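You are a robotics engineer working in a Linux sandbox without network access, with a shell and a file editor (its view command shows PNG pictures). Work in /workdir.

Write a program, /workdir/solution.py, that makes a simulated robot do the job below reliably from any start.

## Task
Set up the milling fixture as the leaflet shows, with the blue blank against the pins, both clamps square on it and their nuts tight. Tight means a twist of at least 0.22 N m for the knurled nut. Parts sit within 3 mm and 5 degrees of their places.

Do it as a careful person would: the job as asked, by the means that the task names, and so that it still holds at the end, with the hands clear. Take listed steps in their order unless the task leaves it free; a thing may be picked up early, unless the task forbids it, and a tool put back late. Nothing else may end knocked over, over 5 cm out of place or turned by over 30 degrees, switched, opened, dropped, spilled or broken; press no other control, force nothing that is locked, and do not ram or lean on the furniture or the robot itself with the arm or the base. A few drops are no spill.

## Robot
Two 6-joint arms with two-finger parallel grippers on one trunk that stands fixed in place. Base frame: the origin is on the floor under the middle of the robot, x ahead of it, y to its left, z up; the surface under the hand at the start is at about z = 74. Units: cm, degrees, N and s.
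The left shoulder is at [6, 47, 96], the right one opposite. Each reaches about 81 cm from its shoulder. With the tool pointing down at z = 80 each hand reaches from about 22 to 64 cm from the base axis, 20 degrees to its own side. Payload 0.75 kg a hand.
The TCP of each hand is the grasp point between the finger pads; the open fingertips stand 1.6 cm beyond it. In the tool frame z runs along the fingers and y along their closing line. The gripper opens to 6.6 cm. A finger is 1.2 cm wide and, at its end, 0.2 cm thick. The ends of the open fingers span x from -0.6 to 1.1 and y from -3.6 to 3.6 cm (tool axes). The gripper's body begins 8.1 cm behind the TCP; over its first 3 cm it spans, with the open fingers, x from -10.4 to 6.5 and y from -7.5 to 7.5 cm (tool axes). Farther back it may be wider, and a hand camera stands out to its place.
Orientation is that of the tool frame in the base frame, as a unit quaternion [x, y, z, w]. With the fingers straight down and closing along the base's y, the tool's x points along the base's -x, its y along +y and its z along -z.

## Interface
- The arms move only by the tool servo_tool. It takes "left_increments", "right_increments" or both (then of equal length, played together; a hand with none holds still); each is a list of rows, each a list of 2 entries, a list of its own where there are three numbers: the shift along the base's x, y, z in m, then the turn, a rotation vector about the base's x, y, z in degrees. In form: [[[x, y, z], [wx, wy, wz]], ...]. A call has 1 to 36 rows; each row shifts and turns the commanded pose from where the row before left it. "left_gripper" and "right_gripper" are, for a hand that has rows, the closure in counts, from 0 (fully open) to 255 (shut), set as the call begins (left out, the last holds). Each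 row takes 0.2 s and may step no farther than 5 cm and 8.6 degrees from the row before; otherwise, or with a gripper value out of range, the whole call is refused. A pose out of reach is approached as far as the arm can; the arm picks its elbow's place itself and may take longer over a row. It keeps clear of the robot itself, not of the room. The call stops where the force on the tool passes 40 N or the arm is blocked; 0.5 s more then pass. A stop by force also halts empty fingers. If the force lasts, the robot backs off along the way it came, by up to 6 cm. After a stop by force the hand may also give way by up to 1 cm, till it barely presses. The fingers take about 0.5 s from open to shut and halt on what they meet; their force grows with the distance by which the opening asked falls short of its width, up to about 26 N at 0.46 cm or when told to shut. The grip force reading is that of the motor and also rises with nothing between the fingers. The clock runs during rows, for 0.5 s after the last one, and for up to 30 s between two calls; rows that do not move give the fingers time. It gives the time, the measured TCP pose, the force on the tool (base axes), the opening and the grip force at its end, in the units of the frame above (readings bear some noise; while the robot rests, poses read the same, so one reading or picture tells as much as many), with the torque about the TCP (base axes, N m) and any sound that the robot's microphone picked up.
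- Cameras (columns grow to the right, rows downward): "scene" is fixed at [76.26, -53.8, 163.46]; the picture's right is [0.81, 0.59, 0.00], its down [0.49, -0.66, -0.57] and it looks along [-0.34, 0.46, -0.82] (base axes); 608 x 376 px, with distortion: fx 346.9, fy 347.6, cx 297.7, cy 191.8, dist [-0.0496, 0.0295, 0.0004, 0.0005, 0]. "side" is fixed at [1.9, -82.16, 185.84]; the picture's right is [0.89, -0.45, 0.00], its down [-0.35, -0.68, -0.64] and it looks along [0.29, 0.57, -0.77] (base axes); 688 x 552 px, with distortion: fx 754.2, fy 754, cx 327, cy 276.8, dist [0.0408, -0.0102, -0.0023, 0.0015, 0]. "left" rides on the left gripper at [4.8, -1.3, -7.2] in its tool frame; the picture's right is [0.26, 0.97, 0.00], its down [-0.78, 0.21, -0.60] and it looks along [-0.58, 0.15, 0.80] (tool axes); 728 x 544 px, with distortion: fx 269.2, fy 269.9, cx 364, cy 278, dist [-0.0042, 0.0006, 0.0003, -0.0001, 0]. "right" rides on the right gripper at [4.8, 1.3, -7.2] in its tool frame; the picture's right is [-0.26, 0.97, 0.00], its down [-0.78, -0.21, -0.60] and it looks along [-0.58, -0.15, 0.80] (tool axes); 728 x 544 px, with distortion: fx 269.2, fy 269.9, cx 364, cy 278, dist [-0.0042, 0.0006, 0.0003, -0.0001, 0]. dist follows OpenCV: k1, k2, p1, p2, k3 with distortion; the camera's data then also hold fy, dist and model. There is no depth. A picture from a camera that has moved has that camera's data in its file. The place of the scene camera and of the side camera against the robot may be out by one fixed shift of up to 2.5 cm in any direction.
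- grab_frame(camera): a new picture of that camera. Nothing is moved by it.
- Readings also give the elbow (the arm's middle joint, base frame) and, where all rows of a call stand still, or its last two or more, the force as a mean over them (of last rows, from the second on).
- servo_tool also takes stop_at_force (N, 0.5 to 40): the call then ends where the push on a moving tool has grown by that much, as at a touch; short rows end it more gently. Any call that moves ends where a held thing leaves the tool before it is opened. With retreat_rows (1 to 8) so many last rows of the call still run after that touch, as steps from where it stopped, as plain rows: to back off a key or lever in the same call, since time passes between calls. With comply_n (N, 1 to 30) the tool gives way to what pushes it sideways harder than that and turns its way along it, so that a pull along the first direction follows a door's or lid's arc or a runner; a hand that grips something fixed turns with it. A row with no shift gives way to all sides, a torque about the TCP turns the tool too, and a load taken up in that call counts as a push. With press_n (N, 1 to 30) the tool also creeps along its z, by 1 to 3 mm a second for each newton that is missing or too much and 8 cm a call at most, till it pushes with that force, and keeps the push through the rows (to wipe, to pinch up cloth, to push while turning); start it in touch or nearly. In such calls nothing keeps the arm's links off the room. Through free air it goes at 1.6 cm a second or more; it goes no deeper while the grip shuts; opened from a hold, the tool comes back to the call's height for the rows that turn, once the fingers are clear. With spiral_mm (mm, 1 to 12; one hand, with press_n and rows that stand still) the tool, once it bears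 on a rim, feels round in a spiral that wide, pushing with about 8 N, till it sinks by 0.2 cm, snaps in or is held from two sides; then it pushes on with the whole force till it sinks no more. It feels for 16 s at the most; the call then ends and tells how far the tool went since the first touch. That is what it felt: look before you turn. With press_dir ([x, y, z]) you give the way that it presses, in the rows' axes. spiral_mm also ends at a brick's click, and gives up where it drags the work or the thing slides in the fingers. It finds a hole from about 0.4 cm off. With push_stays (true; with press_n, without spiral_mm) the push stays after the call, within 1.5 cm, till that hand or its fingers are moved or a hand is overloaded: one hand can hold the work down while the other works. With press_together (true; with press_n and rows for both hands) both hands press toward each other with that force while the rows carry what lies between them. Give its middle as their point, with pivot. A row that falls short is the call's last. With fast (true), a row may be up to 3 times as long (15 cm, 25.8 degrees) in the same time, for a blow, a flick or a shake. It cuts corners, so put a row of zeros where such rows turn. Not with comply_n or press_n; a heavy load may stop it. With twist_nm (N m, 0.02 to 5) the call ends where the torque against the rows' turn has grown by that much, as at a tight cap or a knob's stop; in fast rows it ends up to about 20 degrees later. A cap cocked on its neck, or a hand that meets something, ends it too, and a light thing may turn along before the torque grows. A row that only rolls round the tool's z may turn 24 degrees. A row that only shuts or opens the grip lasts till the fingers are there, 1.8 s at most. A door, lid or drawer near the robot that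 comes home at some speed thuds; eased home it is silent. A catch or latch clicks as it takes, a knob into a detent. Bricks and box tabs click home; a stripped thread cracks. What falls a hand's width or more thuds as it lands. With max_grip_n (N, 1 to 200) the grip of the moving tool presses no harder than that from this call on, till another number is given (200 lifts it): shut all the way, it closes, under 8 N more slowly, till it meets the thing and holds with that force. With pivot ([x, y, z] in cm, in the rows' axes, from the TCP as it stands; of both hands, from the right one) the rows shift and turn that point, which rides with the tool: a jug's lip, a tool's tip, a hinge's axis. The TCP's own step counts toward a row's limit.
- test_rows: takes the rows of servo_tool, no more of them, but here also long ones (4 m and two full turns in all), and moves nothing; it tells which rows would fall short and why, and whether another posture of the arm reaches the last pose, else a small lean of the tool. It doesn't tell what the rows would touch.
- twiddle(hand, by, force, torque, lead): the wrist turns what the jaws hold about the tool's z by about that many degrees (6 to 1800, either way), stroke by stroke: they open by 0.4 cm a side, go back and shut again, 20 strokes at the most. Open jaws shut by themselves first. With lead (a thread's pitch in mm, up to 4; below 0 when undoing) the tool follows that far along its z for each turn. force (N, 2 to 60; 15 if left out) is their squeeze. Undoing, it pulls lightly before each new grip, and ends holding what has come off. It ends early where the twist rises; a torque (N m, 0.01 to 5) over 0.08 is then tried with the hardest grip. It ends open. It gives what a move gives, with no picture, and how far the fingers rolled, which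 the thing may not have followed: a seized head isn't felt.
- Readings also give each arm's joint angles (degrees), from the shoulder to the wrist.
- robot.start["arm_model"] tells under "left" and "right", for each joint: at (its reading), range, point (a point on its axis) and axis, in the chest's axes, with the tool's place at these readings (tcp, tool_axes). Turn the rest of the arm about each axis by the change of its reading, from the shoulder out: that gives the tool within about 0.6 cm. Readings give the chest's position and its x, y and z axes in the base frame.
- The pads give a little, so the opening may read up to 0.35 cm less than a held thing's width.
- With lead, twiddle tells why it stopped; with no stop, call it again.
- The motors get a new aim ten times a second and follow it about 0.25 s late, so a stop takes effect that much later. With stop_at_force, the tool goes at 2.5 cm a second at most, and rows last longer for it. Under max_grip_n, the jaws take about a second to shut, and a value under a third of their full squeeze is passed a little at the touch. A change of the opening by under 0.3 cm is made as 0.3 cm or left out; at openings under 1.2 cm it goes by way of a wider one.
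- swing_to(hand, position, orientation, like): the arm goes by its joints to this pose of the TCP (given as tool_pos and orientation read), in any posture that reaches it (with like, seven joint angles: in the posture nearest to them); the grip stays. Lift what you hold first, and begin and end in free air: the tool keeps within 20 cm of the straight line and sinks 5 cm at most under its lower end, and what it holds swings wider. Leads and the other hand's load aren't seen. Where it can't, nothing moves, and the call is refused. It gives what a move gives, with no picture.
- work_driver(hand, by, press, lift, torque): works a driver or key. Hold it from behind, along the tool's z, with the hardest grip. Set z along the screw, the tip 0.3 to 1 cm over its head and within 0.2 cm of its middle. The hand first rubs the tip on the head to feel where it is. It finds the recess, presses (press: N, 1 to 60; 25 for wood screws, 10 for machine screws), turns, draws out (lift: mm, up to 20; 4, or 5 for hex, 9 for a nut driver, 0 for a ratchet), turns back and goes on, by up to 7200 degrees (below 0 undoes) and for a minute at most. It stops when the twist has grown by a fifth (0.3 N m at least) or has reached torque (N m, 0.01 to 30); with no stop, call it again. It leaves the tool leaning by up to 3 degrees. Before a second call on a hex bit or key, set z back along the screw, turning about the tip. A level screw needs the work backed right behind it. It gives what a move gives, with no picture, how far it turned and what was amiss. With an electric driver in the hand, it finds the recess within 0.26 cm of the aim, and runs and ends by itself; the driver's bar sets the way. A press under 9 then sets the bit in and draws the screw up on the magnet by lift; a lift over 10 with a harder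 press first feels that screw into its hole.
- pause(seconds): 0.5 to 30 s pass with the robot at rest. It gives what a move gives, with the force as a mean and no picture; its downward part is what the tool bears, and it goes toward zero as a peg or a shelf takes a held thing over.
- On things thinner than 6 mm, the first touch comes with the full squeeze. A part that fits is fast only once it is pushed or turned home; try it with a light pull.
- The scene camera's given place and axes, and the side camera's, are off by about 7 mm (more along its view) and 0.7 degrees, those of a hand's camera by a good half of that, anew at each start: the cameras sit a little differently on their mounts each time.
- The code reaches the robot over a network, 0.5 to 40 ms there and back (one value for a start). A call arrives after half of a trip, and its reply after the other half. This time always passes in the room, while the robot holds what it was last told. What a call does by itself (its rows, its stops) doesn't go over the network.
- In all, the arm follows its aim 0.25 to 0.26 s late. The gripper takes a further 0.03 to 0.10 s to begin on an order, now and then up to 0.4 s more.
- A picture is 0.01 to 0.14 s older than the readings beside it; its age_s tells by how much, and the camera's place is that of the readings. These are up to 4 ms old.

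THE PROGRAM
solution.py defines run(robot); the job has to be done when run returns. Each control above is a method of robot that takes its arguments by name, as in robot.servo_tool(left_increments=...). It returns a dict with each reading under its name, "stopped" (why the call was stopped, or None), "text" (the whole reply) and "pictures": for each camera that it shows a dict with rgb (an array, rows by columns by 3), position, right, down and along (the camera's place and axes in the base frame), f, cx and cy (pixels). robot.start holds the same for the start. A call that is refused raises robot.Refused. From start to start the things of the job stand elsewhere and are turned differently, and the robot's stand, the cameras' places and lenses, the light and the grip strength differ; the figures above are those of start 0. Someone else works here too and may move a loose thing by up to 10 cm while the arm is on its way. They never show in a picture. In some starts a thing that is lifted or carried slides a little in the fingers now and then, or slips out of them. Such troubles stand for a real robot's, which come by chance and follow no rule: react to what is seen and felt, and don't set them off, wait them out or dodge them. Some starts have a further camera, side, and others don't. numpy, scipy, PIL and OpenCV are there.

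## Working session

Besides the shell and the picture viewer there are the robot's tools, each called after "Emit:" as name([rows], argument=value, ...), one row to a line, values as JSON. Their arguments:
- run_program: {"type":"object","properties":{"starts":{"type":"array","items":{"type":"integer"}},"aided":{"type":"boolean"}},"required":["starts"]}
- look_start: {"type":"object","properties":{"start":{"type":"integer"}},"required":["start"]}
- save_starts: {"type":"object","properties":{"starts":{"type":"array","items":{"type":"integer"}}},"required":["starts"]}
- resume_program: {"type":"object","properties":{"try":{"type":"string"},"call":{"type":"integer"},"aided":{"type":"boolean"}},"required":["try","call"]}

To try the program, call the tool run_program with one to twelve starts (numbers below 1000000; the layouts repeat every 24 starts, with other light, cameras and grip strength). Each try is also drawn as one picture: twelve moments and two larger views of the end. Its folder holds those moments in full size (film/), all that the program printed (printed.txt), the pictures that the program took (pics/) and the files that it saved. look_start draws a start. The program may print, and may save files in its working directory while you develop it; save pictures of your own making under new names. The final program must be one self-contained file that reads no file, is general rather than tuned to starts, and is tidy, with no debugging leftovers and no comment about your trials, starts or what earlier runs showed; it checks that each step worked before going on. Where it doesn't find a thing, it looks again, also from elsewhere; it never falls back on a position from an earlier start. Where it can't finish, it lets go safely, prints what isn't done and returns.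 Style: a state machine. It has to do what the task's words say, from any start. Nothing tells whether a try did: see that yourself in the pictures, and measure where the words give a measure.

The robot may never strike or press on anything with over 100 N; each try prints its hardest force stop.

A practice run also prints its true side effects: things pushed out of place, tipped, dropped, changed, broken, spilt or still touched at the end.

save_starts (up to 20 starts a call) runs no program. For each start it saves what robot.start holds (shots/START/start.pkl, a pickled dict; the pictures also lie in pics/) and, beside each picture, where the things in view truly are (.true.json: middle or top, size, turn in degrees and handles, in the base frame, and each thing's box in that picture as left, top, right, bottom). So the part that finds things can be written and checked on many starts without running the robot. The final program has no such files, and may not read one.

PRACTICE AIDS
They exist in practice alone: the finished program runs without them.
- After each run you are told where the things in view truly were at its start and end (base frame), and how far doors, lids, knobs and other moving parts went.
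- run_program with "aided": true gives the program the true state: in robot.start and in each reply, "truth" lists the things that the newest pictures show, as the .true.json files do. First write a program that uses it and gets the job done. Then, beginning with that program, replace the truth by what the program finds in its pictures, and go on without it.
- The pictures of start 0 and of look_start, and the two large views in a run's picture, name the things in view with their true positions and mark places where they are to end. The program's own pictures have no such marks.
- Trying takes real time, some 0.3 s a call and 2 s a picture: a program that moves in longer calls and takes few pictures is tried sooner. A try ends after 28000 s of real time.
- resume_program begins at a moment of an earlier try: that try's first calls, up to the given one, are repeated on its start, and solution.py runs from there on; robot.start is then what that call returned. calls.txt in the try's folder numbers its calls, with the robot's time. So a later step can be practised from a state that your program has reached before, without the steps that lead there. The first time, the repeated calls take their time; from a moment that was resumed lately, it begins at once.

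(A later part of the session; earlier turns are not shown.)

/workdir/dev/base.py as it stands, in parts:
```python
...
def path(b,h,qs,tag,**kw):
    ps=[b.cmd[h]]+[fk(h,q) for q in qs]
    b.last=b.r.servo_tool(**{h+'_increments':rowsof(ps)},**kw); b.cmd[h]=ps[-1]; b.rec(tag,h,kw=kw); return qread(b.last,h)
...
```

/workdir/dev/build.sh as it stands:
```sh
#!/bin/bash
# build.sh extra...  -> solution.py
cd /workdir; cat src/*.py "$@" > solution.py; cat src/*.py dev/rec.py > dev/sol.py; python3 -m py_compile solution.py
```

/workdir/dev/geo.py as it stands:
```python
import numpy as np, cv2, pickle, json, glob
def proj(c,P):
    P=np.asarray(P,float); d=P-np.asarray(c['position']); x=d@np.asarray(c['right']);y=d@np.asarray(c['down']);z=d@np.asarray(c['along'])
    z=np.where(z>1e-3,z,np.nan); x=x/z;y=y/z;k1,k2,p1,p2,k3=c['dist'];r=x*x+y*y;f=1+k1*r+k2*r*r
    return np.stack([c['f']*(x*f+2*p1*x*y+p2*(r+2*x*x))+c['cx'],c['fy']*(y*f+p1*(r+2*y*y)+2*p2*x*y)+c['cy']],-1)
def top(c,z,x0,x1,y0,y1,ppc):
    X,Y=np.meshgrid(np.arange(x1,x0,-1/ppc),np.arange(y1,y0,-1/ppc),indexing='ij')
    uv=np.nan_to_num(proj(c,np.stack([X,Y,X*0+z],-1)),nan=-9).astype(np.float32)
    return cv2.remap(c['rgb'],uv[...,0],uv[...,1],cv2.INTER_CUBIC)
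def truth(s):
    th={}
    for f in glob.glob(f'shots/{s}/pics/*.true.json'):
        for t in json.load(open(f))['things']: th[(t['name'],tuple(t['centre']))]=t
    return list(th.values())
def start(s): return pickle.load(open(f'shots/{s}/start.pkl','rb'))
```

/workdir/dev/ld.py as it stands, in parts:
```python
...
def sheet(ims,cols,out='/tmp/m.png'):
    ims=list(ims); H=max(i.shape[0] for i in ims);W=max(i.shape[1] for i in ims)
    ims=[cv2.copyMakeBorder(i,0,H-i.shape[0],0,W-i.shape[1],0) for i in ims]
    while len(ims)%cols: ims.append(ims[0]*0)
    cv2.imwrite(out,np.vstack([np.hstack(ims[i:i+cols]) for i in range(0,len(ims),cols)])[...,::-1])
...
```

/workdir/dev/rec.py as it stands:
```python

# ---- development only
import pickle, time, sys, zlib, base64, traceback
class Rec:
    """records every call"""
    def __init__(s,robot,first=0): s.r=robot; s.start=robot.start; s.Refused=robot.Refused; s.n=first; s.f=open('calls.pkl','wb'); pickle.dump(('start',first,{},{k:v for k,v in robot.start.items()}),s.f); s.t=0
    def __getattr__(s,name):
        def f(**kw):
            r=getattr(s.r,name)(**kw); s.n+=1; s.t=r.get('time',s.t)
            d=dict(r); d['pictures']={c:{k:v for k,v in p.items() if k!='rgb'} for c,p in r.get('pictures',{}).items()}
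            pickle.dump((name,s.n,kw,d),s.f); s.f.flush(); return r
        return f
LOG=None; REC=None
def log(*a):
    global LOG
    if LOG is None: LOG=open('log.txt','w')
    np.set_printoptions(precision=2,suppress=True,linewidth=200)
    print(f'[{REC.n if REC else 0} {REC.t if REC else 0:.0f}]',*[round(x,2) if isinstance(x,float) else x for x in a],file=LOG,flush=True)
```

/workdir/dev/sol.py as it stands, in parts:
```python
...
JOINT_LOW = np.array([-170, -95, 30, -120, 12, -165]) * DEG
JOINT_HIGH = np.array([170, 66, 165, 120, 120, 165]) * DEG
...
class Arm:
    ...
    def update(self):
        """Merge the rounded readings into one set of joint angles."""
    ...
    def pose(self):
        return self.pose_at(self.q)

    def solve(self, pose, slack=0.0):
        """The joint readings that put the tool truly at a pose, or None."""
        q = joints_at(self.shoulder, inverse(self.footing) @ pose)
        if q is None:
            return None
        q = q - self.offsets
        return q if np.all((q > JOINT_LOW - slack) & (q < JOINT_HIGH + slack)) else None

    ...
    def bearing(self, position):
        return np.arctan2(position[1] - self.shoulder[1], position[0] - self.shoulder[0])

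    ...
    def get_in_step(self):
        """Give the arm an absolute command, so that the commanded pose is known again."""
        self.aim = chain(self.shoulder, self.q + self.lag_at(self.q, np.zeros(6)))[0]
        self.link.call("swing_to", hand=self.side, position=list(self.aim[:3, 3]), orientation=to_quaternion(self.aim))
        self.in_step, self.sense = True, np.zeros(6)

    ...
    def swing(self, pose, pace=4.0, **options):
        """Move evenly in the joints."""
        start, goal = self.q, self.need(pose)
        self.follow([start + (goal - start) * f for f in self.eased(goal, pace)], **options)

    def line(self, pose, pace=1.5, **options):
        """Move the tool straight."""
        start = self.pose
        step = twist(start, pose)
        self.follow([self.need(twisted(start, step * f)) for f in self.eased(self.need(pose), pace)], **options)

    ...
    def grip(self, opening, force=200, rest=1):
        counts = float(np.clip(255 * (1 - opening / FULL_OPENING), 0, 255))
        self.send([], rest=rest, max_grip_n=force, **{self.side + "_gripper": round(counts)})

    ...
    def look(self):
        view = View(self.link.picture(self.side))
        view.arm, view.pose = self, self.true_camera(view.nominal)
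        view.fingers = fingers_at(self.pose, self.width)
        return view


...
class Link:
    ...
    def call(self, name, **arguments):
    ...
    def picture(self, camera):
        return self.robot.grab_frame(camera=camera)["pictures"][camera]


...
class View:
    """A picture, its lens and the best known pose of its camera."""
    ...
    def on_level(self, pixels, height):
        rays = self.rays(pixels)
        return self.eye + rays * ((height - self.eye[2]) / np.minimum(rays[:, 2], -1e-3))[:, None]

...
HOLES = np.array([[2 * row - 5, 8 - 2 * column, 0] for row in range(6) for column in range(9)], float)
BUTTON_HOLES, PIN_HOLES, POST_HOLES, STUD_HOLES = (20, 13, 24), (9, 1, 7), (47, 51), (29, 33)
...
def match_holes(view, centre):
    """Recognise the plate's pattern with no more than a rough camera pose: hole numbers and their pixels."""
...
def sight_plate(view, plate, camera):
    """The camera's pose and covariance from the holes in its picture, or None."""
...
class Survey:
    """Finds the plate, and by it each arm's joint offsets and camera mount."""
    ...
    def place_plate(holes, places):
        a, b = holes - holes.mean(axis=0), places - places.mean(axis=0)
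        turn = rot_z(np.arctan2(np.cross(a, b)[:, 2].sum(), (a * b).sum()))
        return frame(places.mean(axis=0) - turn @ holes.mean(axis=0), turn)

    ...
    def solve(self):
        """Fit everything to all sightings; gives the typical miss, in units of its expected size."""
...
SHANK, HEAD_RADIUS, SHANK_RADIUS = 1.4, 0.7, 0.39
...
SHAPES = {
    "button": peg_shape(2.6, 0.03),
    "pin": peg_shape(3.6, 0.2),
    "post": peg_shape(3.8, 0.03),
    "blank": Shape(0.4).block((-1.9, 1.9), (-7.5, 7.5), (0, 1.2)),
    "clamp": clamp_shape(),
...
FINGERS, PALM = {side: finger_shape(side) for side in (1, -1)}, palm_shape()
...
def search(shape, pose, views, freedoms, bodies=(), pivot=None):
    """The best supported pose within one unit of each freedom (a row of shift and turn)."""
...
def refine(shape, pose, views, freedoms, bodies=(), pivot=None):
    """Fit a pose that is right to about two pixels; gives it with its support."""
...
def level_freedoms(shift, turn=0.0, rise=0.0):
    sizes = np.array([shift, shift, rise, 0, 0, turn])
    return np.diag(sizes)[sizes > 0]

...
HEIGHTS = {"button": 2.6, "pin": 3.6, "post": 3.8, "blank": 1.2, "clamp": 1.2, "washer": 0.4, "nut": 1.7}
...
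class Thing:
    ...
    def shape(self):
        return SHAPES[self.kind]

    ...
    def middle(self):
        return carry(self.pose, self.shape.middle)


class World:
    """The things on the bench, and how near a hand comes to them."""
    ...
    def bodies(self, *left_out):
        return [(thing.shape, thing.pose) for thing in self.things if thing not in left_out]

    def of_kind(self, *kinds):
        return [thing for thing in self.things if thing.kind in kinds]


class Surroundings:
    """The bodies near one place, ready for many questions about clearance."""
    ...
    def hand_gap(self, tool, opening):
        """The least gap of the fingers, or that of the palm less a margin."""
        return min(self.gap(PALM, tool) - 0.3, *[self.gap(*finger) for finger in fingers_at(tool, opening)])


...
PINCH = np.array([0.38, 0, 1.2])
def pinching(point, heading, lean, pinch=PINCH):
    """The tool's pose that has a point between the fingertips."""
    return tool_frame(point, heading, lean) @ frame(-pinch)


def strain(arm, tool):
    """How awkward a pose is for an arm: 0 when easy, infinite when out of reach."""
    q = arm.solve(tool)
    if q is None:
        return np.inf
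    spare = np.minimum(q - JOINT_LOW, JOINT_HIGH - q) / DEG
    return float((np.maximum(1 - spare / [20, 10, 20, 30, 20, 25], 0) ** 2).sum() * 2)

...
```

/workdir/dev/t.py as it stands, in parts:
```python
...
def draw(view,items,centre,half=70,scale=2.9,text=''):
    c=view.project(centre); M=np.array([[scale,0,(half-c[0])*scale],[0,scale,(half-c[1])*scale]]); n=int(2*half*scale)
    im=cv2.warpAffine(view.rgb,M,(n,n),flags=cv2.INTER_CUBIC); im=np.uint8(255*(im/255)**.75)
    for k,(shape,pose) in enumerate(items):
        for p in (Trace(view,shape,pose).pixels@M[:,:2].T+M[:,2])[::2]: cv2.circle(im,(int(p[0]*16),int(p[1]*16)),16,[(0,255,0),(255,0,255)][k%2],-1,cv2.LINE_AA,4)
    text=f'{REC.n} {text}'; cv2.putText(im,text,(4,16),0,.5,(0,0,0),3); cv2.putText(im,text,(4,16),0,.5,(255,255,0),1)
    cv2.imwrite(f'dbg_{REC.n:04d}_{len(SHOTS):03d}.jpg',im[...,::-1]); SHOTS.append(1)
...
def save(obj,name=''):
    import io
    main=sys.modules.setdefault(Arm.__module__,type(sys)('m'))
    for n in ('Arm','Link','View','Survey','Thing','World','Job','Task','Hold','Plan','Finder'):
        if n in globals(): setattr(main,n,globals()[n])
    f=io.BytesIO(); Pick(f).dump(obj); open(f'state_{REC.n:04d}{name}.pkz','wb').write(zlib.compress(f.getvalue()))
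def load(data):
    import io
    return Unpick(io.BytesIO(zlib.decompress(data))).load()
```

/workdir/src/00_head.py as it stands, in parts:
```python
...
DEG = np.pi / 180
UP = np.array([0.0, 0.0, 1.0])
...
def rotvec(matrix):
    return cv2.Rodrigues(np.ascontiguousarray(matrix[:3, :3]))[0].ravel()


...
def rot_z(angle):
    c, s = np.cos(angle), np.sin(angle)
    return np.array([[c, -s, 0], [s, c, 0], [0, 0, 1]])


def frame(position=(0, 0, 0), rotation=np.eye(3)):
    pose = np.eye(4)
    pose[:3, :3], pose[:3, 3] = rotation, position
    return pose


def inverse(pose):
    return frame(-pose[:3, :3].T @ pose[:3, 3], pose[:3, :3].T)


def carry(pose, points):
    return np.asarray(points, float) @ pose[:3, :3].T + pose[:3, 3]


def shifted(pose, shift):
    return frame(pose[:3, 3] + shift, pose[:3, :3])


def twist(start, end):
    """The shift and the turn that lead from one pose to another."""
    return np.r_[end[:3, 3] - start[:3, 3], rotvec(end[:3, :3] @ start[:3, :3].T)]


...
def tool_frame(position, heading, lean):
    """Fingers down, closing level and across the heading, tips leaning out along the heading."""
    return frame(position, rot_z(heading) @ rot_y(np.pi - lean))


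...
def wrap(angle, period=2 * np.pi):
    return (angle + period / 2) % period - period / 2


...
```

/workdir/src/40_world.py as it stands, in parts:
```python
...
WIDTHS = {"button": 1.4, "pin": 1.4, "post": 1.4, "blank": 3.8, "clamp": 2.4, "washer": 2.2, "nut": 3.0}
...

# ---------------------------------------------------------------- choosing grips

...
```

```bash
cd /workdir; cat >> dev/t.py <<'E'
def resume(robot,path,n):
    global REC
    REC=Rec(robot,n); obj=load(open('/workdir/runs/'+path,'rb').read()); link=obj[0] if isinstance(obj,tuple) else obj.link
    if 'left_tool_pos' in robot.start: link.reading=robot.start; [a.update() for a in link.arms.values()]
    return obj
def truth_things(world,s):
    import glob,json
    th={}
    for f in glob.glob(f'/workdir/shots/{s}/pics/*.true.json'):
        for t in json.load(open(f))['things']: th[(t['name'],tuple(t['centre']))]=t
    for t in th.values():
        k={'rest button':'button','locating pin':'pin','heel post':'post','blued blank':'blank','strap clamp':'clamp','thick washer':'washer','knurled nut':'nut','pin stand':'stand','washer board':'board'}[t['name']]
        R=rot_z((t['yaw']+(90 if k in('blank','clamp') else 0))*DEG)
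        P=frame([*t['centre'][:2],t['foot_top_z'][0]-74+world.bench],R)@frame([-SHAPES[k].middle[0],0,0])
        world.things.append(Thing(k,P))
def mm(v): return (np.array(v)*10).round(1)
def best_heading(arm,world,thing,point,lean,opening,pinch=PINCH,heads=None):
    sur=Surroundings(world.bodies(thing),point); b=arm.bearing(point); out=[]
    for h in (np.arange(-90,91,15)*DEG+b if heads is None else heads):
        T=pinching(point,h,lean,pinch); c=strain(arm,T)+strain(arm,shifted(T,[0,0,5]))+0.1*abs(wrap(h-b))
        if c<99:
            g=min(sur.hand_gap(shifted(T,[0,0,z]),opening) for z in (0,2)); out.append((c+3*max(0,1-g)**2+(50 if g<0.02 else 0),h,g))
    return min(out) if out else (np.inf,0,0)
def travel(arm,T,top=86):
    p=arm.pose
    if p[2,3]<top-1: arm.line(shifted(p,[0,0,top-p[2,3]]),pace=2)
    arm.swing(shifted(T,[0,0,max(0,top-T[2,3])])); arm.line(T,pace=2)
def fit_held(view,arm,thing,rel,bodies=()):
    T=arm.pose; R=T[:3,:3]; P=T@rel; piv=carry(T,[.38,0,1.4])
    F=np.array([[*R[:,0]*.25,0,0,0],[*R[:,2]*.3,0,0,0],[0,0,0,*R[:,1]*.12]])
    Q=search(thing.shape,P,[view],F,bodies,piv); Q,s=refine(thing.shape,Q,[view],np.vstack([F,[*R[:,1]*.05,0,0,0]]),bodies,piv)
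    return inverse(T)@Q,s
E
cat > dev/x3.py <<'E'
def run(robot):
    link,survey=resume(robot,'011_start7/state_0038.pkz',38); W=World(survey.plate); truth_things(W,7); arm=link.arms['left']
    W.things.append(Thing('stand',frame([48,27,74])))
    jobs=list(zip(W.of_kind('button'),BUTTON_HOLES,(30,35,30),(0,0,0)))+list(zip(W.of_kind('pin'),PIN_HOLES,(0,15,35),(0,0,0)))+list(zip(W.of_kind('post'),POST_HOLES,(35,45),(0,0)))
    for th,hole,lean,_ in jobs:
      try:
        lean*=DEG; G=W.plate@frame(HOLES[hole]-[0,0,SHANK]); gz=HEIGHTS[th.kind]-(.45 if th.kind=='button' else .7)
        c1,h1,g1=best_heading(arm,W,th,carry(th.pose,[0,0,gz]),lean,2.8); c2,h2,g2=best_heading(arm,W,th,carry(G,[0,0,gz+.3]),lean,2.2)
        log('=====',th.kind,th.pose[:3,3],lean/DEG,c1,h1/DEG,g1,c2,h2/DEG,g2)
        arm.grip(2.8); T=pinching(carry(th.pose,[0,0,gz]),h1,lean); travel(arm,shifted(T,[0,0,3]))
        v=arm.look(); P=search(th.shape,th.pose,[v],level_freedoms(.9),W.bodies(th)); P,s=refine(th.shape,P,[v],level_freedoms(.5),W.bodies(th)); th.pose=P
        draw(v,[(th.shape,P)],th.middle,text=f'see {s:.2f}')
        T=pinching(carry(th.pose,[0,0,gz]),h1,lean); arm.line(T,pace=1); log('at pick',mm(twist(T,arm.pose)[:3]@T[:3,:3]))
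        v=arm.look(); P,s=refine(th.shape,P,[v],level_freedoms(.3,0,.2),W.bodies(th)); draw(v,[(th.shape,P)],th.middle,text=f'pre {s:.2f}'); log('pre',mm(P[:3,3]-th.pose[:3,3]))
        T0=arm.pose; arm.grip(0); log('grip',arm.width,link.reading['left_gripper_force'],'hand moved',mm(twist(T0,arm.pose)[:3]@T[:3,:3]))
        rel=inverse(arm.pose)@th.pose; rel[1,3]-=carry(rel,[0,0,gz])[1]
        arm.line(shifted(arm.pose,[0,0,3]),pace=1.5)
        v=arm.look(); rel2,s=fit_held(v,arm,th,rel); draw(v,[(th.shape,arm.pose@rel2)],carry(arm.pose@rel2,th.shape.middle),text=f'held {s:.2f}'); log('held',mm(twist(rel,rel2)[:3]),twist(rel,rel2)[3:]/DEG,s)
        def tool_for(tip,rel):
            axis=rel[:3,2]; l=np.arctan2(axis[0],-axis[2]); T=tool_frame((0,0,0),h2,-l); return shifted(T,tip-carry(T,rel[:3,3]))
        top=carry(W.plate,HOLES[hole]); travel(arm,tool_for(top+[0,0,1.2],rel2),top=88)
        v=arm.look(); rel3,s=fit_held(v,arm,th,rel2); draw(v,[(th.shape,arm.pose@rel3)],carry(arm.pose@rel3,th.shape.middle),text=f'over {s:.2f}'); log('over',mm(twist(rel,rel3)[:3]),twist(rel,rel3)[3:]/DEG,s,'axis',(arm.pose@rel3)[:3,2])
        f=sight_plate(v,W.plate,v.pose)
        if f: log('pnp',mm(carry(f[0]@inverse(v.pose),top)-top))
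        Rh=rot_z(h2)
        def state(t): log(t,mm((carry(arm.pose,rel3[:3,3])-top)@Rh),arm.force)
        state('hover')
        for z in (-.3,-.7,-1.1):
            arm.line(tool_for(top+[0,0,z],rel3),pace=.6,free=False); state(f'z{z}')
            if carry(arm.pose,rel3[:3,3])[2]-top[2]>z+.45: break
        v=arm.look(); rel4,s=fit_held(v,arm,th,rel3); draw(v,[(th.shape,arm.pose@rel4)],carry(arm.pose@rel4,th.shape.middle),text=f'in {s:.2f}'); log('in',mm(twist(rel3,rel4)[:3]),twist(rel3,rel4)[3:]/DEG,s)
        if carry(arm.pose,rel4[:3,3])[2]-top[2]>-.3:
            r=link.call('servo_tool',left_increments=[[[0,0,0],[0,0,0]]]*2,press_n=5,press_dir=[0,0,-1],spiral_mm=4); log(r['text'][:300]); state('spiral')
            v=arm.look(); rel4,s=fit_held(v,arm,th,rel3); draw(v,[(th.shape,arm.pose@rel4)],carry(arm.pose@rel4,th.shape.middle),text=f'spiral {s:.2f}'); log('in',mm(twist(rel3,rel4)[:3]),twist(rel3,rel4)[3:]/DEG,s)
            arm.get_in_step()
        arm.grip(2.4); state('open'); arm.line(shifted(arm.pose,[0,0,3.5]),pace=1.5); th.pose=G
        v=arm.look(); P,s=refine(th.shape,search(th.shape,G,[v],level_freedoms(.05,0,1)),[v],level_freedoms(.05,0,.5)); draw(v,[(th.shape,G)],th.middle,text=f'end {s:.2f}'); log('end',mm(P[:3,3]-G[:3,3]),s)
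      except Trouble as e:
        log('TROUBLE',e); arm.get_in_step(); arm.grip(3); arm.line(shifted(arm.pose,[0,0,3.5]))
    save((link,survey,W))
E
cat > dev/sheet.py <<'E'
import sys,glob,cv2,numpy as np
# sheet.py run first_call last_call [cols] [scale]
run,a,b=sys.argv[1],int(sys.argv[2]),int(sys.argv[3]); cols=int(sys.argv[4]) if len(sys.argv)>4 else 6; sc=float(sys.argv[5]) if len(sys.argv)>5 else 4/cols
fs=[f for f in sorted(glob.glob(f'/workdir/runs/{run}/dbg_*.jpg')) if a<=int(f.split('dbg_')[1][:4])<=b]
ims=[cv2.resize(cv2.imread(f),(int(406*sc),int(406*sc)),interpolation=cv2.INTER_AREA) for f in fs]
while len(ims)%cols: ims.append(ims[0]*0)
cv2.imwrite('/tmp/m.png',np.vstack([np.hstack(ims[i:i+cols]) for i in range(0,len(ims),cols)])); print(len(fs))
E
bash dev/build.sh dev/rec.py dev/t.py dev/x3.py
```

```text
(no output)
```

Emit:
resume_program(try="011_start7", call=38)

```text
start 7: the program ran to its end; ended at 286 s after 175 calls; force stops 0; side effects: none; picture: runs/012_start7/film.png
truly, at the start (base frame, cm): rest button middle [34.2, 1.2, 75.3], turned 64.0 degrees; rest button middle [37.6, 38.0, 75.3], turned -153.0 degrees; rest button middle [35.1, 25.9, 75.3], turned 141.0 degrees; locating pin middle [37.5, 29.8, 75.8], turned -72.0 degrees; locating pin middle [33.7, 18.9, 75.8], turned 48.0 degrees; locating pin middle [33.2, 7.3, 75.8], turned 144.0 degrees; heel post middle [35.4, 33.3, 75.9], turned 55.0 degrees; heel post middle [64.7, 14.9, 75.9], turned 84.0 degrees; blued blank middle [70.4, -31.4, 74.6], turned -20.0 degrees; strap clamp middle [57.2, -17.9, 74.6], turned 31.0 degrees; thick washer middle [39.8, -23.1, 75.9], turned -98.0 degrees; strap clamp middle [39.1, -13.6, 74.6], turned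 -122.0 degrees; thick washer middle [39.0, -29.0, 75.9], turned -98.0 degrees; knurled nut middle [49.9, -42.1, 74.8], turned 52.0 degrees; knurled nut middle [57.3, -26.8, 74.8], turned -63.0 degrees; washer board middle [39.4, -26.1, 75.0], turned -98.0 degrees
truly, at the end (base frame, cm): rest button middle [49.0, 4.0, 76.3], turned 136.0 degrees; rest button middle [47.0, 0.0, 76.3], turned -167.0 degrees; rest button middle [49.0, -4.0, 76.3], turned -167.0 degrees; locating pin middle [47.0, 8.0, 76.8], turned -86.0 degrees; locating pin middle [45.0, 6.0, 76.8], turned 167.0 degrees; locating pin middle [45.0, -6.0, 76.8], turned -149.0 degrees; heel post middle [55.0, 4.0, 76.9], turned 46.0 degrees; heel post middle [55.9, -4.3, 78.3], turned 124.0 degrees; blued blank middle [70.4, -31.4, 74.6], turned -20.0 degrees; strap clamp middle [57.2, -17.9, 74.6], turned 31.0 degrees; thick washer middle [39.8, -23.1, 75.9], turned -98.0 degrees; strap clamp middle [39.1, -13.6, 74.6], turned -122.0 degrees; thick washer middle [39.0, -29.0, 75.9], turned -98.0 degrees; knurled nut middle [49.9, -42.1, 74.8], turned 52.0 degrees; knurled nut middle [57.3, -26.8, 74.8], turned -63.0 degrees; washer board middle [39.4, -26.1, 75.0], turned -98.0 degrees
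```

```bash
cd /workdir; cut -c1-260 runs/012_start7/log.txt; python3 dev/sheet.py 012_start7 0 999 9 .44
```

```text
[38 0] ===== button [34.2   1.2  73.95] 30.0 0.08 -103.38 1.7 1.07 -14.93 0.42
[43 64] at pick [-2.1 -0.3 -2. ]
[44 64] pre [-0.2 -0.7  0. ]
[45 65] grip 1.24 32.4 hand moved [-0.4  0.8  0.6]
[47 66] held [-0.4  0.1  0.2] [0.   3.27 0.  ] 0.67
[51 74] over [-0.1  0.1 -0. ] [0.   3.53 0.  ] 0.64 axis [0.01 0.   1.  ]
[51 74] pnp [-0.  -0.1 -0.2]
[51 74] hover [ 1.2 -0.1 12.6] [ 0.  -0.8  1.2]
[52 76] z-0.3 [ 1.7 -0.  -0.1] [-0.1 -0.1  5.9]
[53 77] z-0.7 [ 2.7 -0.5 -0.1] [-1.8  1.5  6.9]
[54 77] in [ 0.5 -0.  -0.1] [-0.    1.07 -0.  ] 0.54
[55 84] time: 83.8
left_tool_pos: [47.81, 3.02, 79.35]
left_orientation: [0.148, 0.936, -0.047, 0.316]
left_force: [0.1, 1.6, 0.6]
left_mean force: [0.3, 0.63, 6.19]
left_ft_torque: [0.0, 0.01, -0.03]
left_width: 1.23
left_gripper_force: 32.3
left_joint angles: [53.1, 46.3, 0.0, 78.6, -43.6, 30.7, 68.5]
lef
[55 84] spiral [-0.2 -0.2 -7.3] [0.1 1.6 0.6]
[56 84] in [-2.3  0.2  1.7] [-0.   -5.27 -0.  ] 0.4
[58 86] open [-0.  -0.4 -7. ] [ 0.7 -1.2 -0.2]
[60 87] end [0.6 0.  0.4] 0.52
[60 87] ===== button [37.6  38.   73.95] 35.0 0.11 -75.9 1.7 1.15 -78.82 0.4
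[66 98] at pick [ 2.6 -1.9  1.5]
[67 98] pre [ 0.2 -0.1  0.6]
[68 99] grip 1.24 33.0 hand moved [ 0.5  0.3 -0.1]
[70 100] held [ 0.9 -0.2 -0.6] [-0.   3.9 -0. ] 0.65
[74 107] over [ 1.  -0.4 -0.3] [-0.    3.75 -0.  ] 0.62 axis [-0.01  0.    1.  ]
[74 107] pnp [ 0.1 -0.3 -0.2]
[74 107] hover [-1.   0.8 13.5] [ 0.4 -0.6  1.3]
[75 109] z-0.3 [-0.   0.  -1.7] [-3.3  2.9  2. ]
[76 110] z-0.7 [ 0.1  0.4 -4.6] [-3.9  2.2  2.2]
[77 111] z-1.1 [ 0.3  0.6 -8.4] [-4.   3.5  3.8]
[78 111] in [-1.2 -0.2  0.4] [-0.   -2.76 -0.  ] 0.39
[79 112] open [ 1.   0.6 -8.3] [-3.2  1.4  1.6]
[81 113] end [ 0.2 -0.5  0.4] 0.5
[81 113] ===== button [35.1  25.9  73.95] 30.0 0.1 -95.95 1.08 1.19 -34.77 0.42
[87 122] at pick [ 1.9 -1.9  0.8]
[88 122] pre [-0.1 -0.3 -0. ]
[89 123] grip 1.24 33.2 hand moved [ 0.1 -0.1  0.1]
[91 124] held [-0.2 -0.4  1.7] [-0.    3.88 -0.  ] 0.65
[95 132] over [ 0.7 -0.4 -0.8] [-0.    3.26 -0.  ] 0.63 axis [-0.01  0.01  1.  ]
[95 132] pnp [-0.  -0.  -0.2]
[95 132] hover [-2.1 -1.5 14.6] [ 1.4 -0.3  1.3]
[96 134] z-0.3 [ 0.1  0.6 -0.7] [-6.1  7.1  3.8]
[97 135] z-0.7 [ 1.8 -0.2 -0.7] [-6.6  7.   8.4]
[98 135] in [ 2.6 -0.1 -2.3] [0.   5.44 0.  ] 0.59
[99 140] time: 139.5
left_tool_pos: [47.87, -4.67, 78.37]
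left_orientation: [0.305, 0.897, -0.088, 0.307]
left_force: [-3.2, 2.9, 3.4]
left_mean force: [-0.1, -0.68, 5.47]
left_ft_torque: [0.01, 0.11, -0.05]
left_width: 1.24
left_gripper_force: 33.2
left_joint angles: [54.5, 56.1, 0.0, 60.6, -24.1, 29.9, 34.
[99 140] spiral [  2.   -0.  -12.1] [-3.2  2.9  3.4]
[100 140] in [ 2.  -0.  -2.6] [-0.    4.71 -0.  ] 0.34
[102 141] open [  2.1   0.1 -11.9] [0.3 0.  0.4]
[104 143] end [ 0.5 -0.   0.4] 0.48
[104 143] ===== pin [37.5  29.8  73.95] 0.0 0.0 -28.64 1.7 0.01 -43.52 1.4
[110 150] at pick [ 0.2 -0.1  0.2]
[111 150] pre [-0.  0.  0.]
[112 151] grip 1.24 33.8 hand moved [1.2 0.3 0.6]
[114 153] held [ 1.6 -0.1  0.3] [0.   0.69 0.  ] 0.52
[118 159] over [ 1.9 -0.2  0. ] [0.   1.06 0.  ] 0.44 axis [ 0. -0.  1.]
[118 159] hover [ 1.2 -0.5 12.6] [ 1.5 -0.8  1.1]
[119 161] z-0.3 [-0.2  0.2 -2. ] [ 1.1 -1.   1.6]
[120 162] z-0.7 [-0.3 -0.  -4.9] [ 0.1 -0.9  1.9]
[121 163] z-1.1 [-0.1 -0.  -9.9] [-0.4 -0.2  1. ]
[122 163] in [-1.2 -0.1 -1. ] [-0.   -2.13 -0.  ] 0.53
[123 164] open [  0.3   0.7 -11.1] [0.4 0.6 1.3]
[125 165] end [-0.   0.   0.7] 0.52
[125 165] ===== pin [33.7  18.9  73.95] 15.0 0.1 -105.41 1.7 0.1 13.61 1.01
[131 174] at pick [ 1.8 -1.3 -0.5]
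[132 174] pre [ 0.2 -0.   0.2]
[133 175] grip 1.24 33.0 hand moved [-0.7 -0.8  0.9]
[135 176] held [-0.7 -0.3  1.1] [-0.    0.87 -0.  ] 0.51
[139 184] over [ 0.  -0.2 -0.6] [-0.   -0.26 -0.  ] 0.36 axis [-0.02 -0.01  1.  ]
[139 184] pnp [-0.2 -0.2  0.3]
[139 184] hover [-1.5 -0.3 14.8] [ 1.1 -0.7  1.7]
[140 186] z-0.3 [ 0.3 -1.  -0.3] [-6.9  7.8  4.3]
[141 187] z-0.7 [ 0.4 -1.1 -0.5] [-2.9  0.7  9.8]
[142 187] in [ 0.4  0.1 -0.3] [-0.    0.64 -0.  ] 0.39
[143 190] time: 190.4
left_tool_pos: [44.71, 5.24, 79.09]
left_orientation: [-0.097, 0.984, 0.016, 0.151]
left_force: [-2.0, 1.7, 2.4]
left_mean force: [-1.29, 0.96, 5.19]
left_ft_torque: [-0.04, -0.06, -0.04]
left_width: 1.24
left_gripper_force: 32.8
left_joint angles: [52.6, 50.1, 0.0, 64.7, -18.4, 58.8, 72
[143 190] spiral [  0.5  -0.3 -13.2] [-2.   1.7  2.4]
[144 190] in [-0.2  0.1  0.5] [ 0.   -0.16  0.  ] 0.39
[146 192] open [  1.   -0.7 -13. ] [ 0.3 -1.  -0.6]
[148 193] end [ 0.1 -0.1  0.9] 0.53
[148 193] ===== pin [33.2   7.3  73.95] 35.0 0.08 -100.58 1.7 0.04 -38.56 1.15
[154 203] at pick [-1.7 -1.6  0.8]
[155 203] pre [ 0.1 -0.1 -0.1]
[156 204] grip 1.23 33.1 hand moved [-0.2  1.1  0.1]
[158 206] held [ 1.1  0.3 -2.1] [-0.    0.75  0.  ] 0.64
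[162 213] over [ 0.8 -0.2 -0.3] [-0.    1.53 -0.  ] 0.59 axis [ 0.   -0.01  1.  ]
[162 213] pnp [ 0.3 -0.  -0.3]
[162 213] hover [ 1.3 -1.1 11.2] [0.1 0.1 0.9]
[163 215] z-0.3 [ 1.  -0.1 -2.7] [-0.2  0.3  1.9]
[164 216] z-0.7 [ 0.5 -0.2 -7.1] [ 1.6 -1.2  0.2]
[165 217] z-1.1 [  0.7   0.  -11. ] [-2.2  3.3  1.8]
[166 217] in [ 0.6 -0.1 -1.2] [ 0.   -0.85  0.  ] 0.33
[167 218] open [ -0.7   0.9 -13.8] [-2.8  3.6  2. ]
[169 219] end [0.1 0.  0.4] 0.43
[169 219] ===== post [35.4  33.3  73.95] 35.0 0.1 -84.98 1.7 0.41 -86.17 1.04
[175 230] at pick [ 1.  -2.4  1.3]
[176 230] pre [-0.   0.   0.4]
[177 231] grip 1.24 33.1 hand moved [ 0.9 -0.6  0.2]
[179 233] held [ 0.9  0.1 -1.1] [-0.    3.06  0.  ] 0.73
[183 240] over [ 0.9 -0.4 -0.3] [-0.    3.43 -0.  ] 0.63 axis [-0.01 -0.01  1.  ]
[183 240] pnp [-0.3 -0.1 -0.3]
[183 240] hover [-0.6 -0.5 10.1] [-1.6  1.2  1.2]
[184 241] z-0.3 [-0.2  0.1 -3.2] [-1.8  1.8  1.3]
[185 242] z-0.7 [-0.1  0.1 -5.4] [ 1.  -0.5  0.8]
[186 243] z-1.1 [ 0.1  0.5 -8. ] [-6.4  4.   2.6]
[187 243] in [-0.1 -0.1 -0.2] [ 0.   -0.92  0.  ] 0.42
[188 244] open [ 0.4  2.  -8.1] [-6.2  3.5  1.4]
[190 245] end [ 0.1 -0.   1. ] 0.44
[190 245] ===== post [64.7  14.9  73.95] 45.0 0.1 -58.67 1.7 56.07 -16.03 -0.01
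[196 253] at pick [-1.1 -1.3 -0. ]
[197 253] pre [-1.   1.   1.3]
[198 254] grip 1.24 32.1 hand moved [-0.8  0.4  0.2]
[200 255] held [ 0.4 -0.3 -2.8] [-0.    3.12  0.  ] 0.71
[204 263] over [ 1.1 -0.1 -3.6] [0.   2.76 0.  ] 0.46 axis [-0.01 -0.    1.  ]
[204 263] pnp [-0.  -0.6 -0.2]
[204 263] hover [-0.1 -0.  15. ] [ 1.5 -1.   1. ]
[205 264] z-0.3 [ 1.  -1.4  1.2] [-4.7  6.   3.2]
[206 265] z-0.7 [ 2.6 -1.2  1. ] [-5.6  6.9  5. ]
[207 265] in [ 0.2 -0.2 -0. ] [0.  0.6 0. ] 0.3
[208 283] time: 282.6
left_tool_pos: [54.48, -5.31, 80.86]
left_orientation: [0.116, 0.892, -0.044, 0.434]
left_force: [-5.6, 8.3, 8.7]
left_mean force: [-0.33, 0.38, 6.64]
left_ft_torque: [0.06, 0.02, -0.02]
left_width: 1.23
left_gripper_force: 33.0
left_joint angles: [55.7, 68.6, 0.0, 37.2, -50.3, 43.4, 69.
[208 283] spiral [ 8.3 -0.9  0.6] [-5.6  8.3  8.7]
[209 283] in [-2.  -0.1  1.4] [ 0.   -1.71  0.  ] 0.15
[211 284] open [ 9.7 -0.1  2.4] [ 1.6 -2.8 -0.2]
[213 286] end [ 0.   0.8 -7.3] 0.11
52
```

View /tmp/m.png

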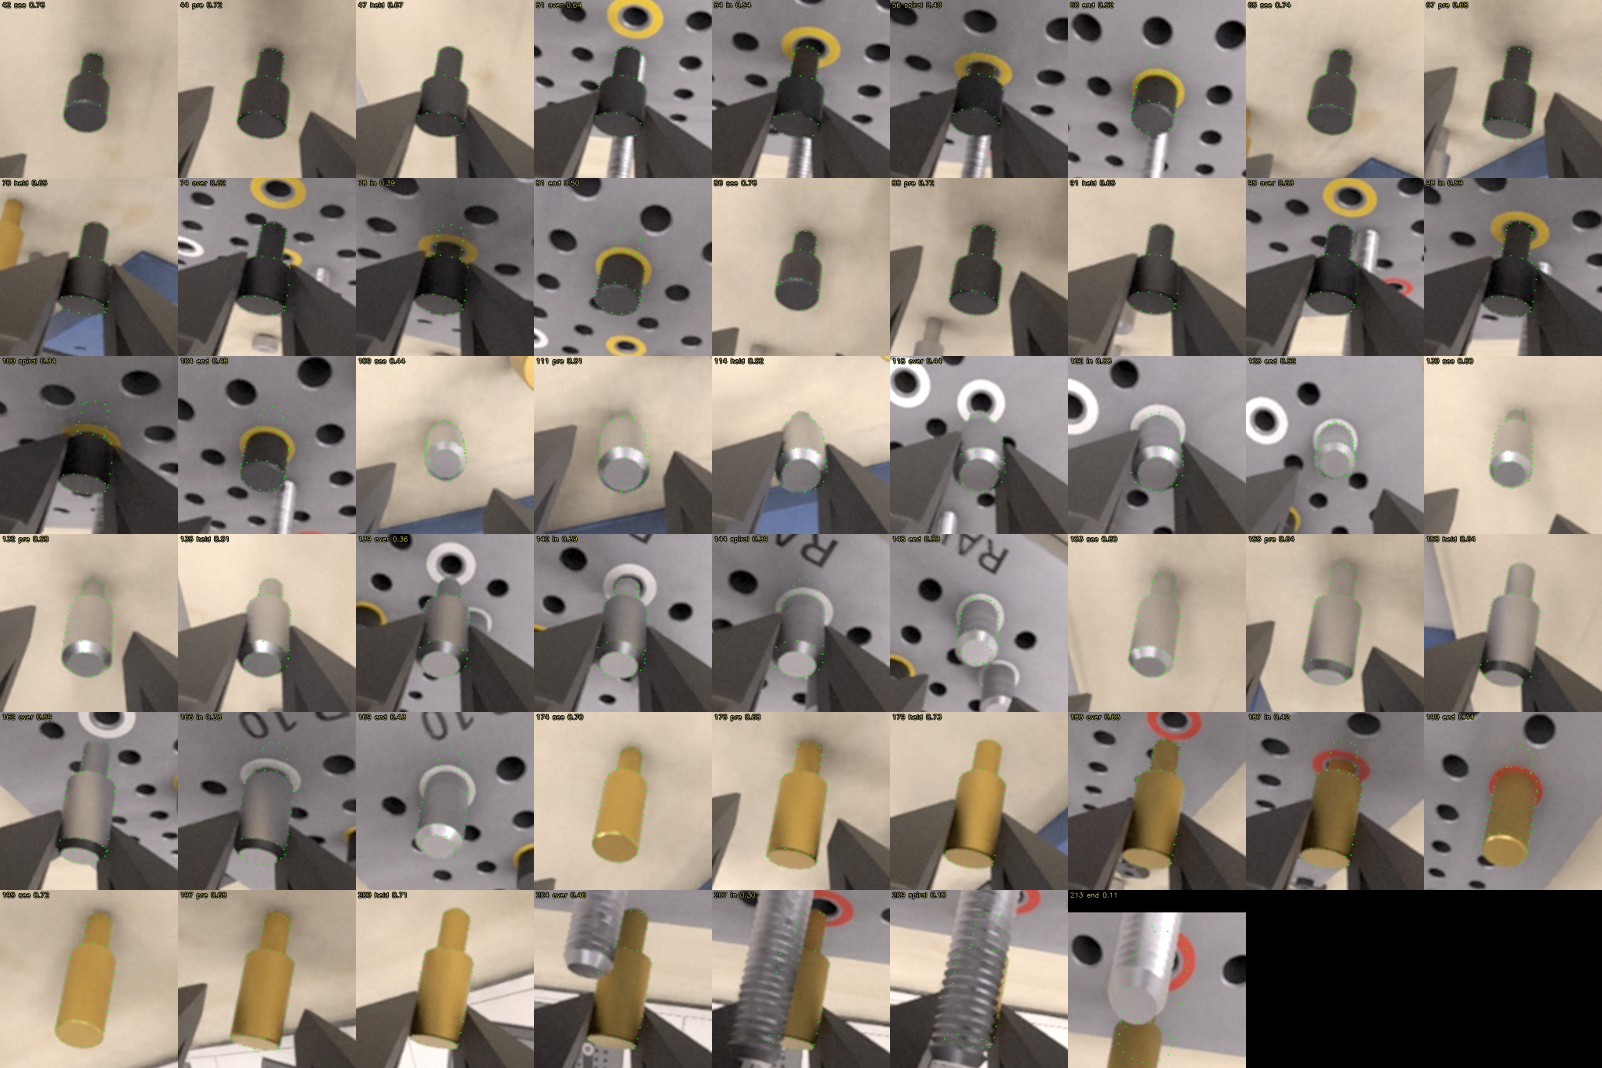

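```bash
cd /workdir
python3 - <<'E'
p='src/40_world.py'; s=open(p).read()
s=s[:s.index("# ---------------------------------------------------------------- choosing grips")].rstrip()+"\n"
open(p,'w').write(s)
E
cat > src/50_plan.py <<'E'


# ---------------------------------------------------------------- planning grips

PINCH = np.array([0.38, 0, 1.2])
LOW_PINCH = np.array([0.38, 0, 1.42])


@dataclass(eq=False)
class Place:
    """Where a part may be let go: in a "hole", over a "stud", on the "buttons" or "flat" on the bench."""
    pose: np.ndarray
    landing: str


@dataclass(eq=False)
class Hold:
    """A way to hold a part: its pose in the tool's frame."""
    pose: np.ndarray
    cost: float


@dataclass
class Carry:
    """One arm's way with a part from where it is to a place."""
    arm: Arm
    hold: Hold
    pick: np.ndarray
    opening: float
    place: Place
    drop: np.ndarray


def holding(point, heading, lean, depth):
    """The part's pose in a tool that pinches a point of it, with the fingers' lowest corner so far below that."""
    corner = np.array([0.38 + 0.55 * np.sign(lean) * min(1, abs(lean) / (10 * DEG)), 0, 1.6])
    down = np.array([np.sin(lean), 0, np.cos(lean)])
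    pinch = corner - depth * down
    pinch[0] = np.clip(pinch[0], 0.38 - 0.3, 0.38 + 0.3) if depth < 0.5 else 0.38
    pinch[2] = corner[2] - (depth - (corner[0] - pinch[0]) * down[0]) / down[2]
    return frame(pinch) @ inverse(tool_frame(point, heading, lean))


@functools.cache
def holds_of(kind):
    holds = []
    for lean in np.array([0, 10, 18, 25, 30, 35, 40, 45, 50, -10, -18, -25, -30, -35, -40, -45, -50]) * DEG:
        cost = 0.6 * (lean / (40 * DEG)) ** 2 + 4 * max(0, abs(lean) / (10 * DEG) - 4) ** 2 * 0.2 + 0.8 * (lean < 0)
        if kind == "blank":
            holds += [Hold(holding([0, y, 0.7], np.pi / 2, lean, 0.5), cost + 0.8 * abs(y)) for y in (0, -1, 1)]
        elif kind == "clamp":
            holds += [Hold(holding([x, 0, 0.7], heading, lean, 0.5), cost + 0.4 * abs(x - 1.4))
                      for x in (1.4, 0, 3) for heading in (0, np.pi)]
        else:
            height, depth = {"button": (2.15, 0.62), "pin": (2.8, 0.7), "post": (3.0, 0.7), "washer": (0.2, 0.4),
                             "nut": (1.15, 0.65)}[kind]
            holds.append(Hold(holding([0, 0, height], 0, lean, depth), cost))
    return holds


def turns_of(kind):
    """The turns about its own z under which a part is the same."""
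    return [frame(rotation=rot_z(angle)) for angle in np.arange(0, 360, {"blank": 180, "clamp": 360}.get(kind, 15)) * DEG]


def strain(arm, tool):
    """How awkward a pose is for an arm: 0 when easy, infinite when out of reach."""
    q = arm.solve(tool)
    if q is None:
        return np.inf
    spare = np.minimum(q - JOINT_LOW, JOINT_HIGH - q) / DEG
    return float(2 * (np.maximum(1 - spare / [20, 10, 20, 30, 20, 25], 0) ** 2).sum() + 0.05 * q[5] ** 2)


class Stance:
    """The best ways for the hands to have one part at one pose."""

    def __init__(self, world, part, pose, spares):
        self.kind, self.pose, self.spares = part.kind, pose, spares
        self.around = Surroundings(world.bodies(part), pose[:3, 3])
        self.floor = world.bench
        self.found = {}

    def best(self, arm, hold):
        """The cost, the tool's pose and the fingers' opening."""
        if (arm, hold) not in self.found:
            tools = [self.pose @ turn @ inverse(hold.pose) for turn in turns_of(self.kind)]
            tools = [tool for tool in tools if abs(tool[2, 1]) < 0.1 and tool[2, 2] < -0.5]
            best = (np.inf, None, None)
            for cost, tool in sorted(((strain(arm, tool), tool) for tool in tools), key=lambda pair: pair[0]):
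                if cost < best[0] and arm.solve(shifted(tool, 4 * UP), 3 * DEG) is not None:
                    for spare, extra in self.spares:
                        opening = WIDTHS[self.kind] + 2 * spare
                        total = cost + extra + self.crowding(tool, opening)
                        if total < best[0]:
                            best = (total, tool, opening)
            self.found[arm, hold] = best
        return self.found[arm, hold]

    def crowding(self, tool, opening):
        if carry(tool, PALM.corners)[:, 2].min() < self.floor + 0.4:
            return np.inf
        gap = self.around.hand_gap(tool, opening)
        if gap > 0.05:
            gap = min(gap, self.around.hand_gap(shifted(tool, 1.5 * UP), opening))
        return 5 * max(0, 1 - gap / 0.8) ** 2 if gap > 0.05 else np.inf
E
cat > /tmp/f.py <<'E'
import sys,os,time; sys.path.insert(0,'/workdir/dev')
from ld import *
import geo; os.chdir('/workdir')
for s in range(24):
    c=geo.start(s)['pictures']; out=[]
    for cam in c:
        v=View(c[cam]); 
        for g in ([50,0,76.4],):
            m=match_holes(v,np.array(g))
            if m: P=Survey.place_plate(HOLES[m[0]],v.on_level(m[1],76.4)); out.append((cam,P[:2,3].round(1),round(rotvec(P)[2]/DEG,1)))
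    print(s,out)
E
bash dev/build.sh; python3 /tmp/f.py; ls dev
```

```text
0 [('right', array([44.2, -8.4]), np.float64(4.9)), ('left', array([ 44.2, -10.8]), np.float64(-3.1)), ('side', array([ 44.7, -10.9]), np.float64(0.4))]
1 [('scene', array([55.8, -1.2]), np.float64(0.2)), ('right', array([55.6, -0.3]), np.float64(-0.9))]
2 [('scene', array([44.6, 10.5]), np.float64(-0.2)), ('right', array([45.1,  8.3]), np.float64(0.2)), ('left', array([45.7, 10.1]), np.float64(4.9)), ('side', array([45.7,  8.7]), np.float64(-0.1))]
3 [('scene', array([43.5, 10.4]), np.float64(0.4)), ('left', array([44.4, 10.5]), np.float64(-3.0)), ('side', array([44.1,  8.8]), np.float64(0.2))]
4 [('scene', array([50.7,  3.3]), np.float64(0.7)), ('right', array([50.1, -2.8]), np.float64(-0.4)), ('left', array([49.7, -2.1]), np.float64(1.7)), ('side', array([48.5, -1.3]), np.float64(0.1))]
5 [('scene', array([45.7, 10.1]), np.float64(0.1)), ('right', array([46.7,  7.8]), np.float64(0.8)), ('left', array([44.5,  7.5]), np.float64(2.9)), ('side', array([45.3, 11.1]), np.float64(0.1))]
6 [('scene', array([46.1, -8.8]), np.float64(0.6)), ('right', array([ 45.5, -10.3]), np.float64(-0.1)), ('left', array([ 44.6, -10.9]), np.float64(0.0)), ('side', array([43.6, -8.5]), np.float64(-0.3))]
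7 [('scene', array([48.4, -2. ]), np.float64(0.7)), ('right', array([47.7, -0.8]), np.float64(0.1)), ('side', array([48.3,  0.9]), np.float64(-0.1))]
8 [('scene', array([44.9, 10. ]), np.float64(0.6)), ('right', array([45.3,  9.9]), np.float64(3.3)), ('left', array([45.9,  8.8]), np.float64(-0.8))]
9 [('scene', array([44.9, -9.1]), np.float64(-0.2)), ('right', array([42.7, -9.9]), np.float64(0.8)), ('side', array([ 44.3, -11.4]), np.float64(0.0))]
10 [('right', array([54.5,  0.6]), np.float64(2.1)), ('left', array([57.9, -4. ]), np.float64(2.3)), ('side', array([54.9,  0.9]), np.float64(-0.1))]
11 [('scene', array([49.3,  0.5]), np.float64(0.4)), ('right', array([51.5, -1.3]), np.float64(-1.3)), ('left', array([51.9,  0.9]), np.float64(-2.2))]
12 [('right', array([42.5,  8.7]), np.float64(0.7)), ('left', array([43.7, 11.2]), np.float64(-0.8))]
13 [('scene', array([45.2, 10.6]), np.float64(-0.1)), ('right', array([45.1, 10.9]), np.float64(-1.9)), ('left', array([46.3, 10.9]), np.float64(0.5)), ('side', array([44.1, 11.5]), np.float64(0.1))]
14 [('scene', array([50.9, -4.2]), np.float64(0.5)), ('right', array([45.6, -5. ]), np.float64(0.5)), ('left', array([52. , -5.6]), np.float64(-0.4)), ('side', array([49.9, -7.2]), np.float64(-0.1))]
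15 [('scene', array([43.3, -4.1]), np.float64(-0.4)), ('right', array([44.7, -5.8]), np.float64(-4.1)), ('side', array([44.9, -5.2]), np.float64(-0.0))]
16 [('scene', array([45. ,  8.2]), np.float64(0.0)), ('right', array([45.3,  9.4]), np.float64(-2.8)), ('left', array([42.5,  9.2]), np.float64(-1.1))]
17 [('right', array([53. ,  6.2]), np.float64(0.0)), ('left', array([48. ,  5.3]), np.float64(0.9)), ('side', array([49.4,  5.9]), np.float64(0.1))]
18 [('right', array([ 44.8, -11.2]), np.float64(-1.7)), ('left', array([ 43.5, -11.4]), np.float64(-2.6)), ('side', array([46.2, -9.3]), np.float64(0.1))]
19 [('right', array([51. ,  1.1]), np.float64(0.1)), ('left', array([50.3,  1.7]), np.float64(-0.2)), ('side', array([48.4, -2.2]), np.float64(0.1))]
20 [('scene', array([ 39.9, -15.1]), np.float64(-0.3)), ('right', array([ 41.1, -15.7]), np.float64(-1.3)), ('left', array([ 38.5, -15.9]), np.float64(1.4)), ('side', array([ 41.1, -14.2]), np.float64(-0.0))]
21 [('right', array([43.4,  8.8]), np.float64(-2.5)), ('left', array([42.7,  7.6]), np.float64(1.3)), ('side', array([44.2, 10.4]), np.float64(-0.0))]
22 [('left', array([50.9,  1.6]), np.float64(0.3)), ('side', array([48.8, -0.1]), np.float64(-0.1))]
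23 [('left', array([52. ,  2.9]), np.float64(-2.6)), ('side', array([55.4,  6.4]), np.float64(0.3))]
base.py
build.sh
cal.pkl
cal.py
geo.py
l00.png
l03.png
l20.png
l23.png
ld.py
m.png
m2.png
mock.py
mont.py
rec.py
sheet.py
sol.py
summ.py
summ2.py
t.py
t1.py
t2.py
t3.py
t4.py
t5.py
t6.py
t7.py
t8.py
vis.py
x1.py
x2.py
x3.py
```

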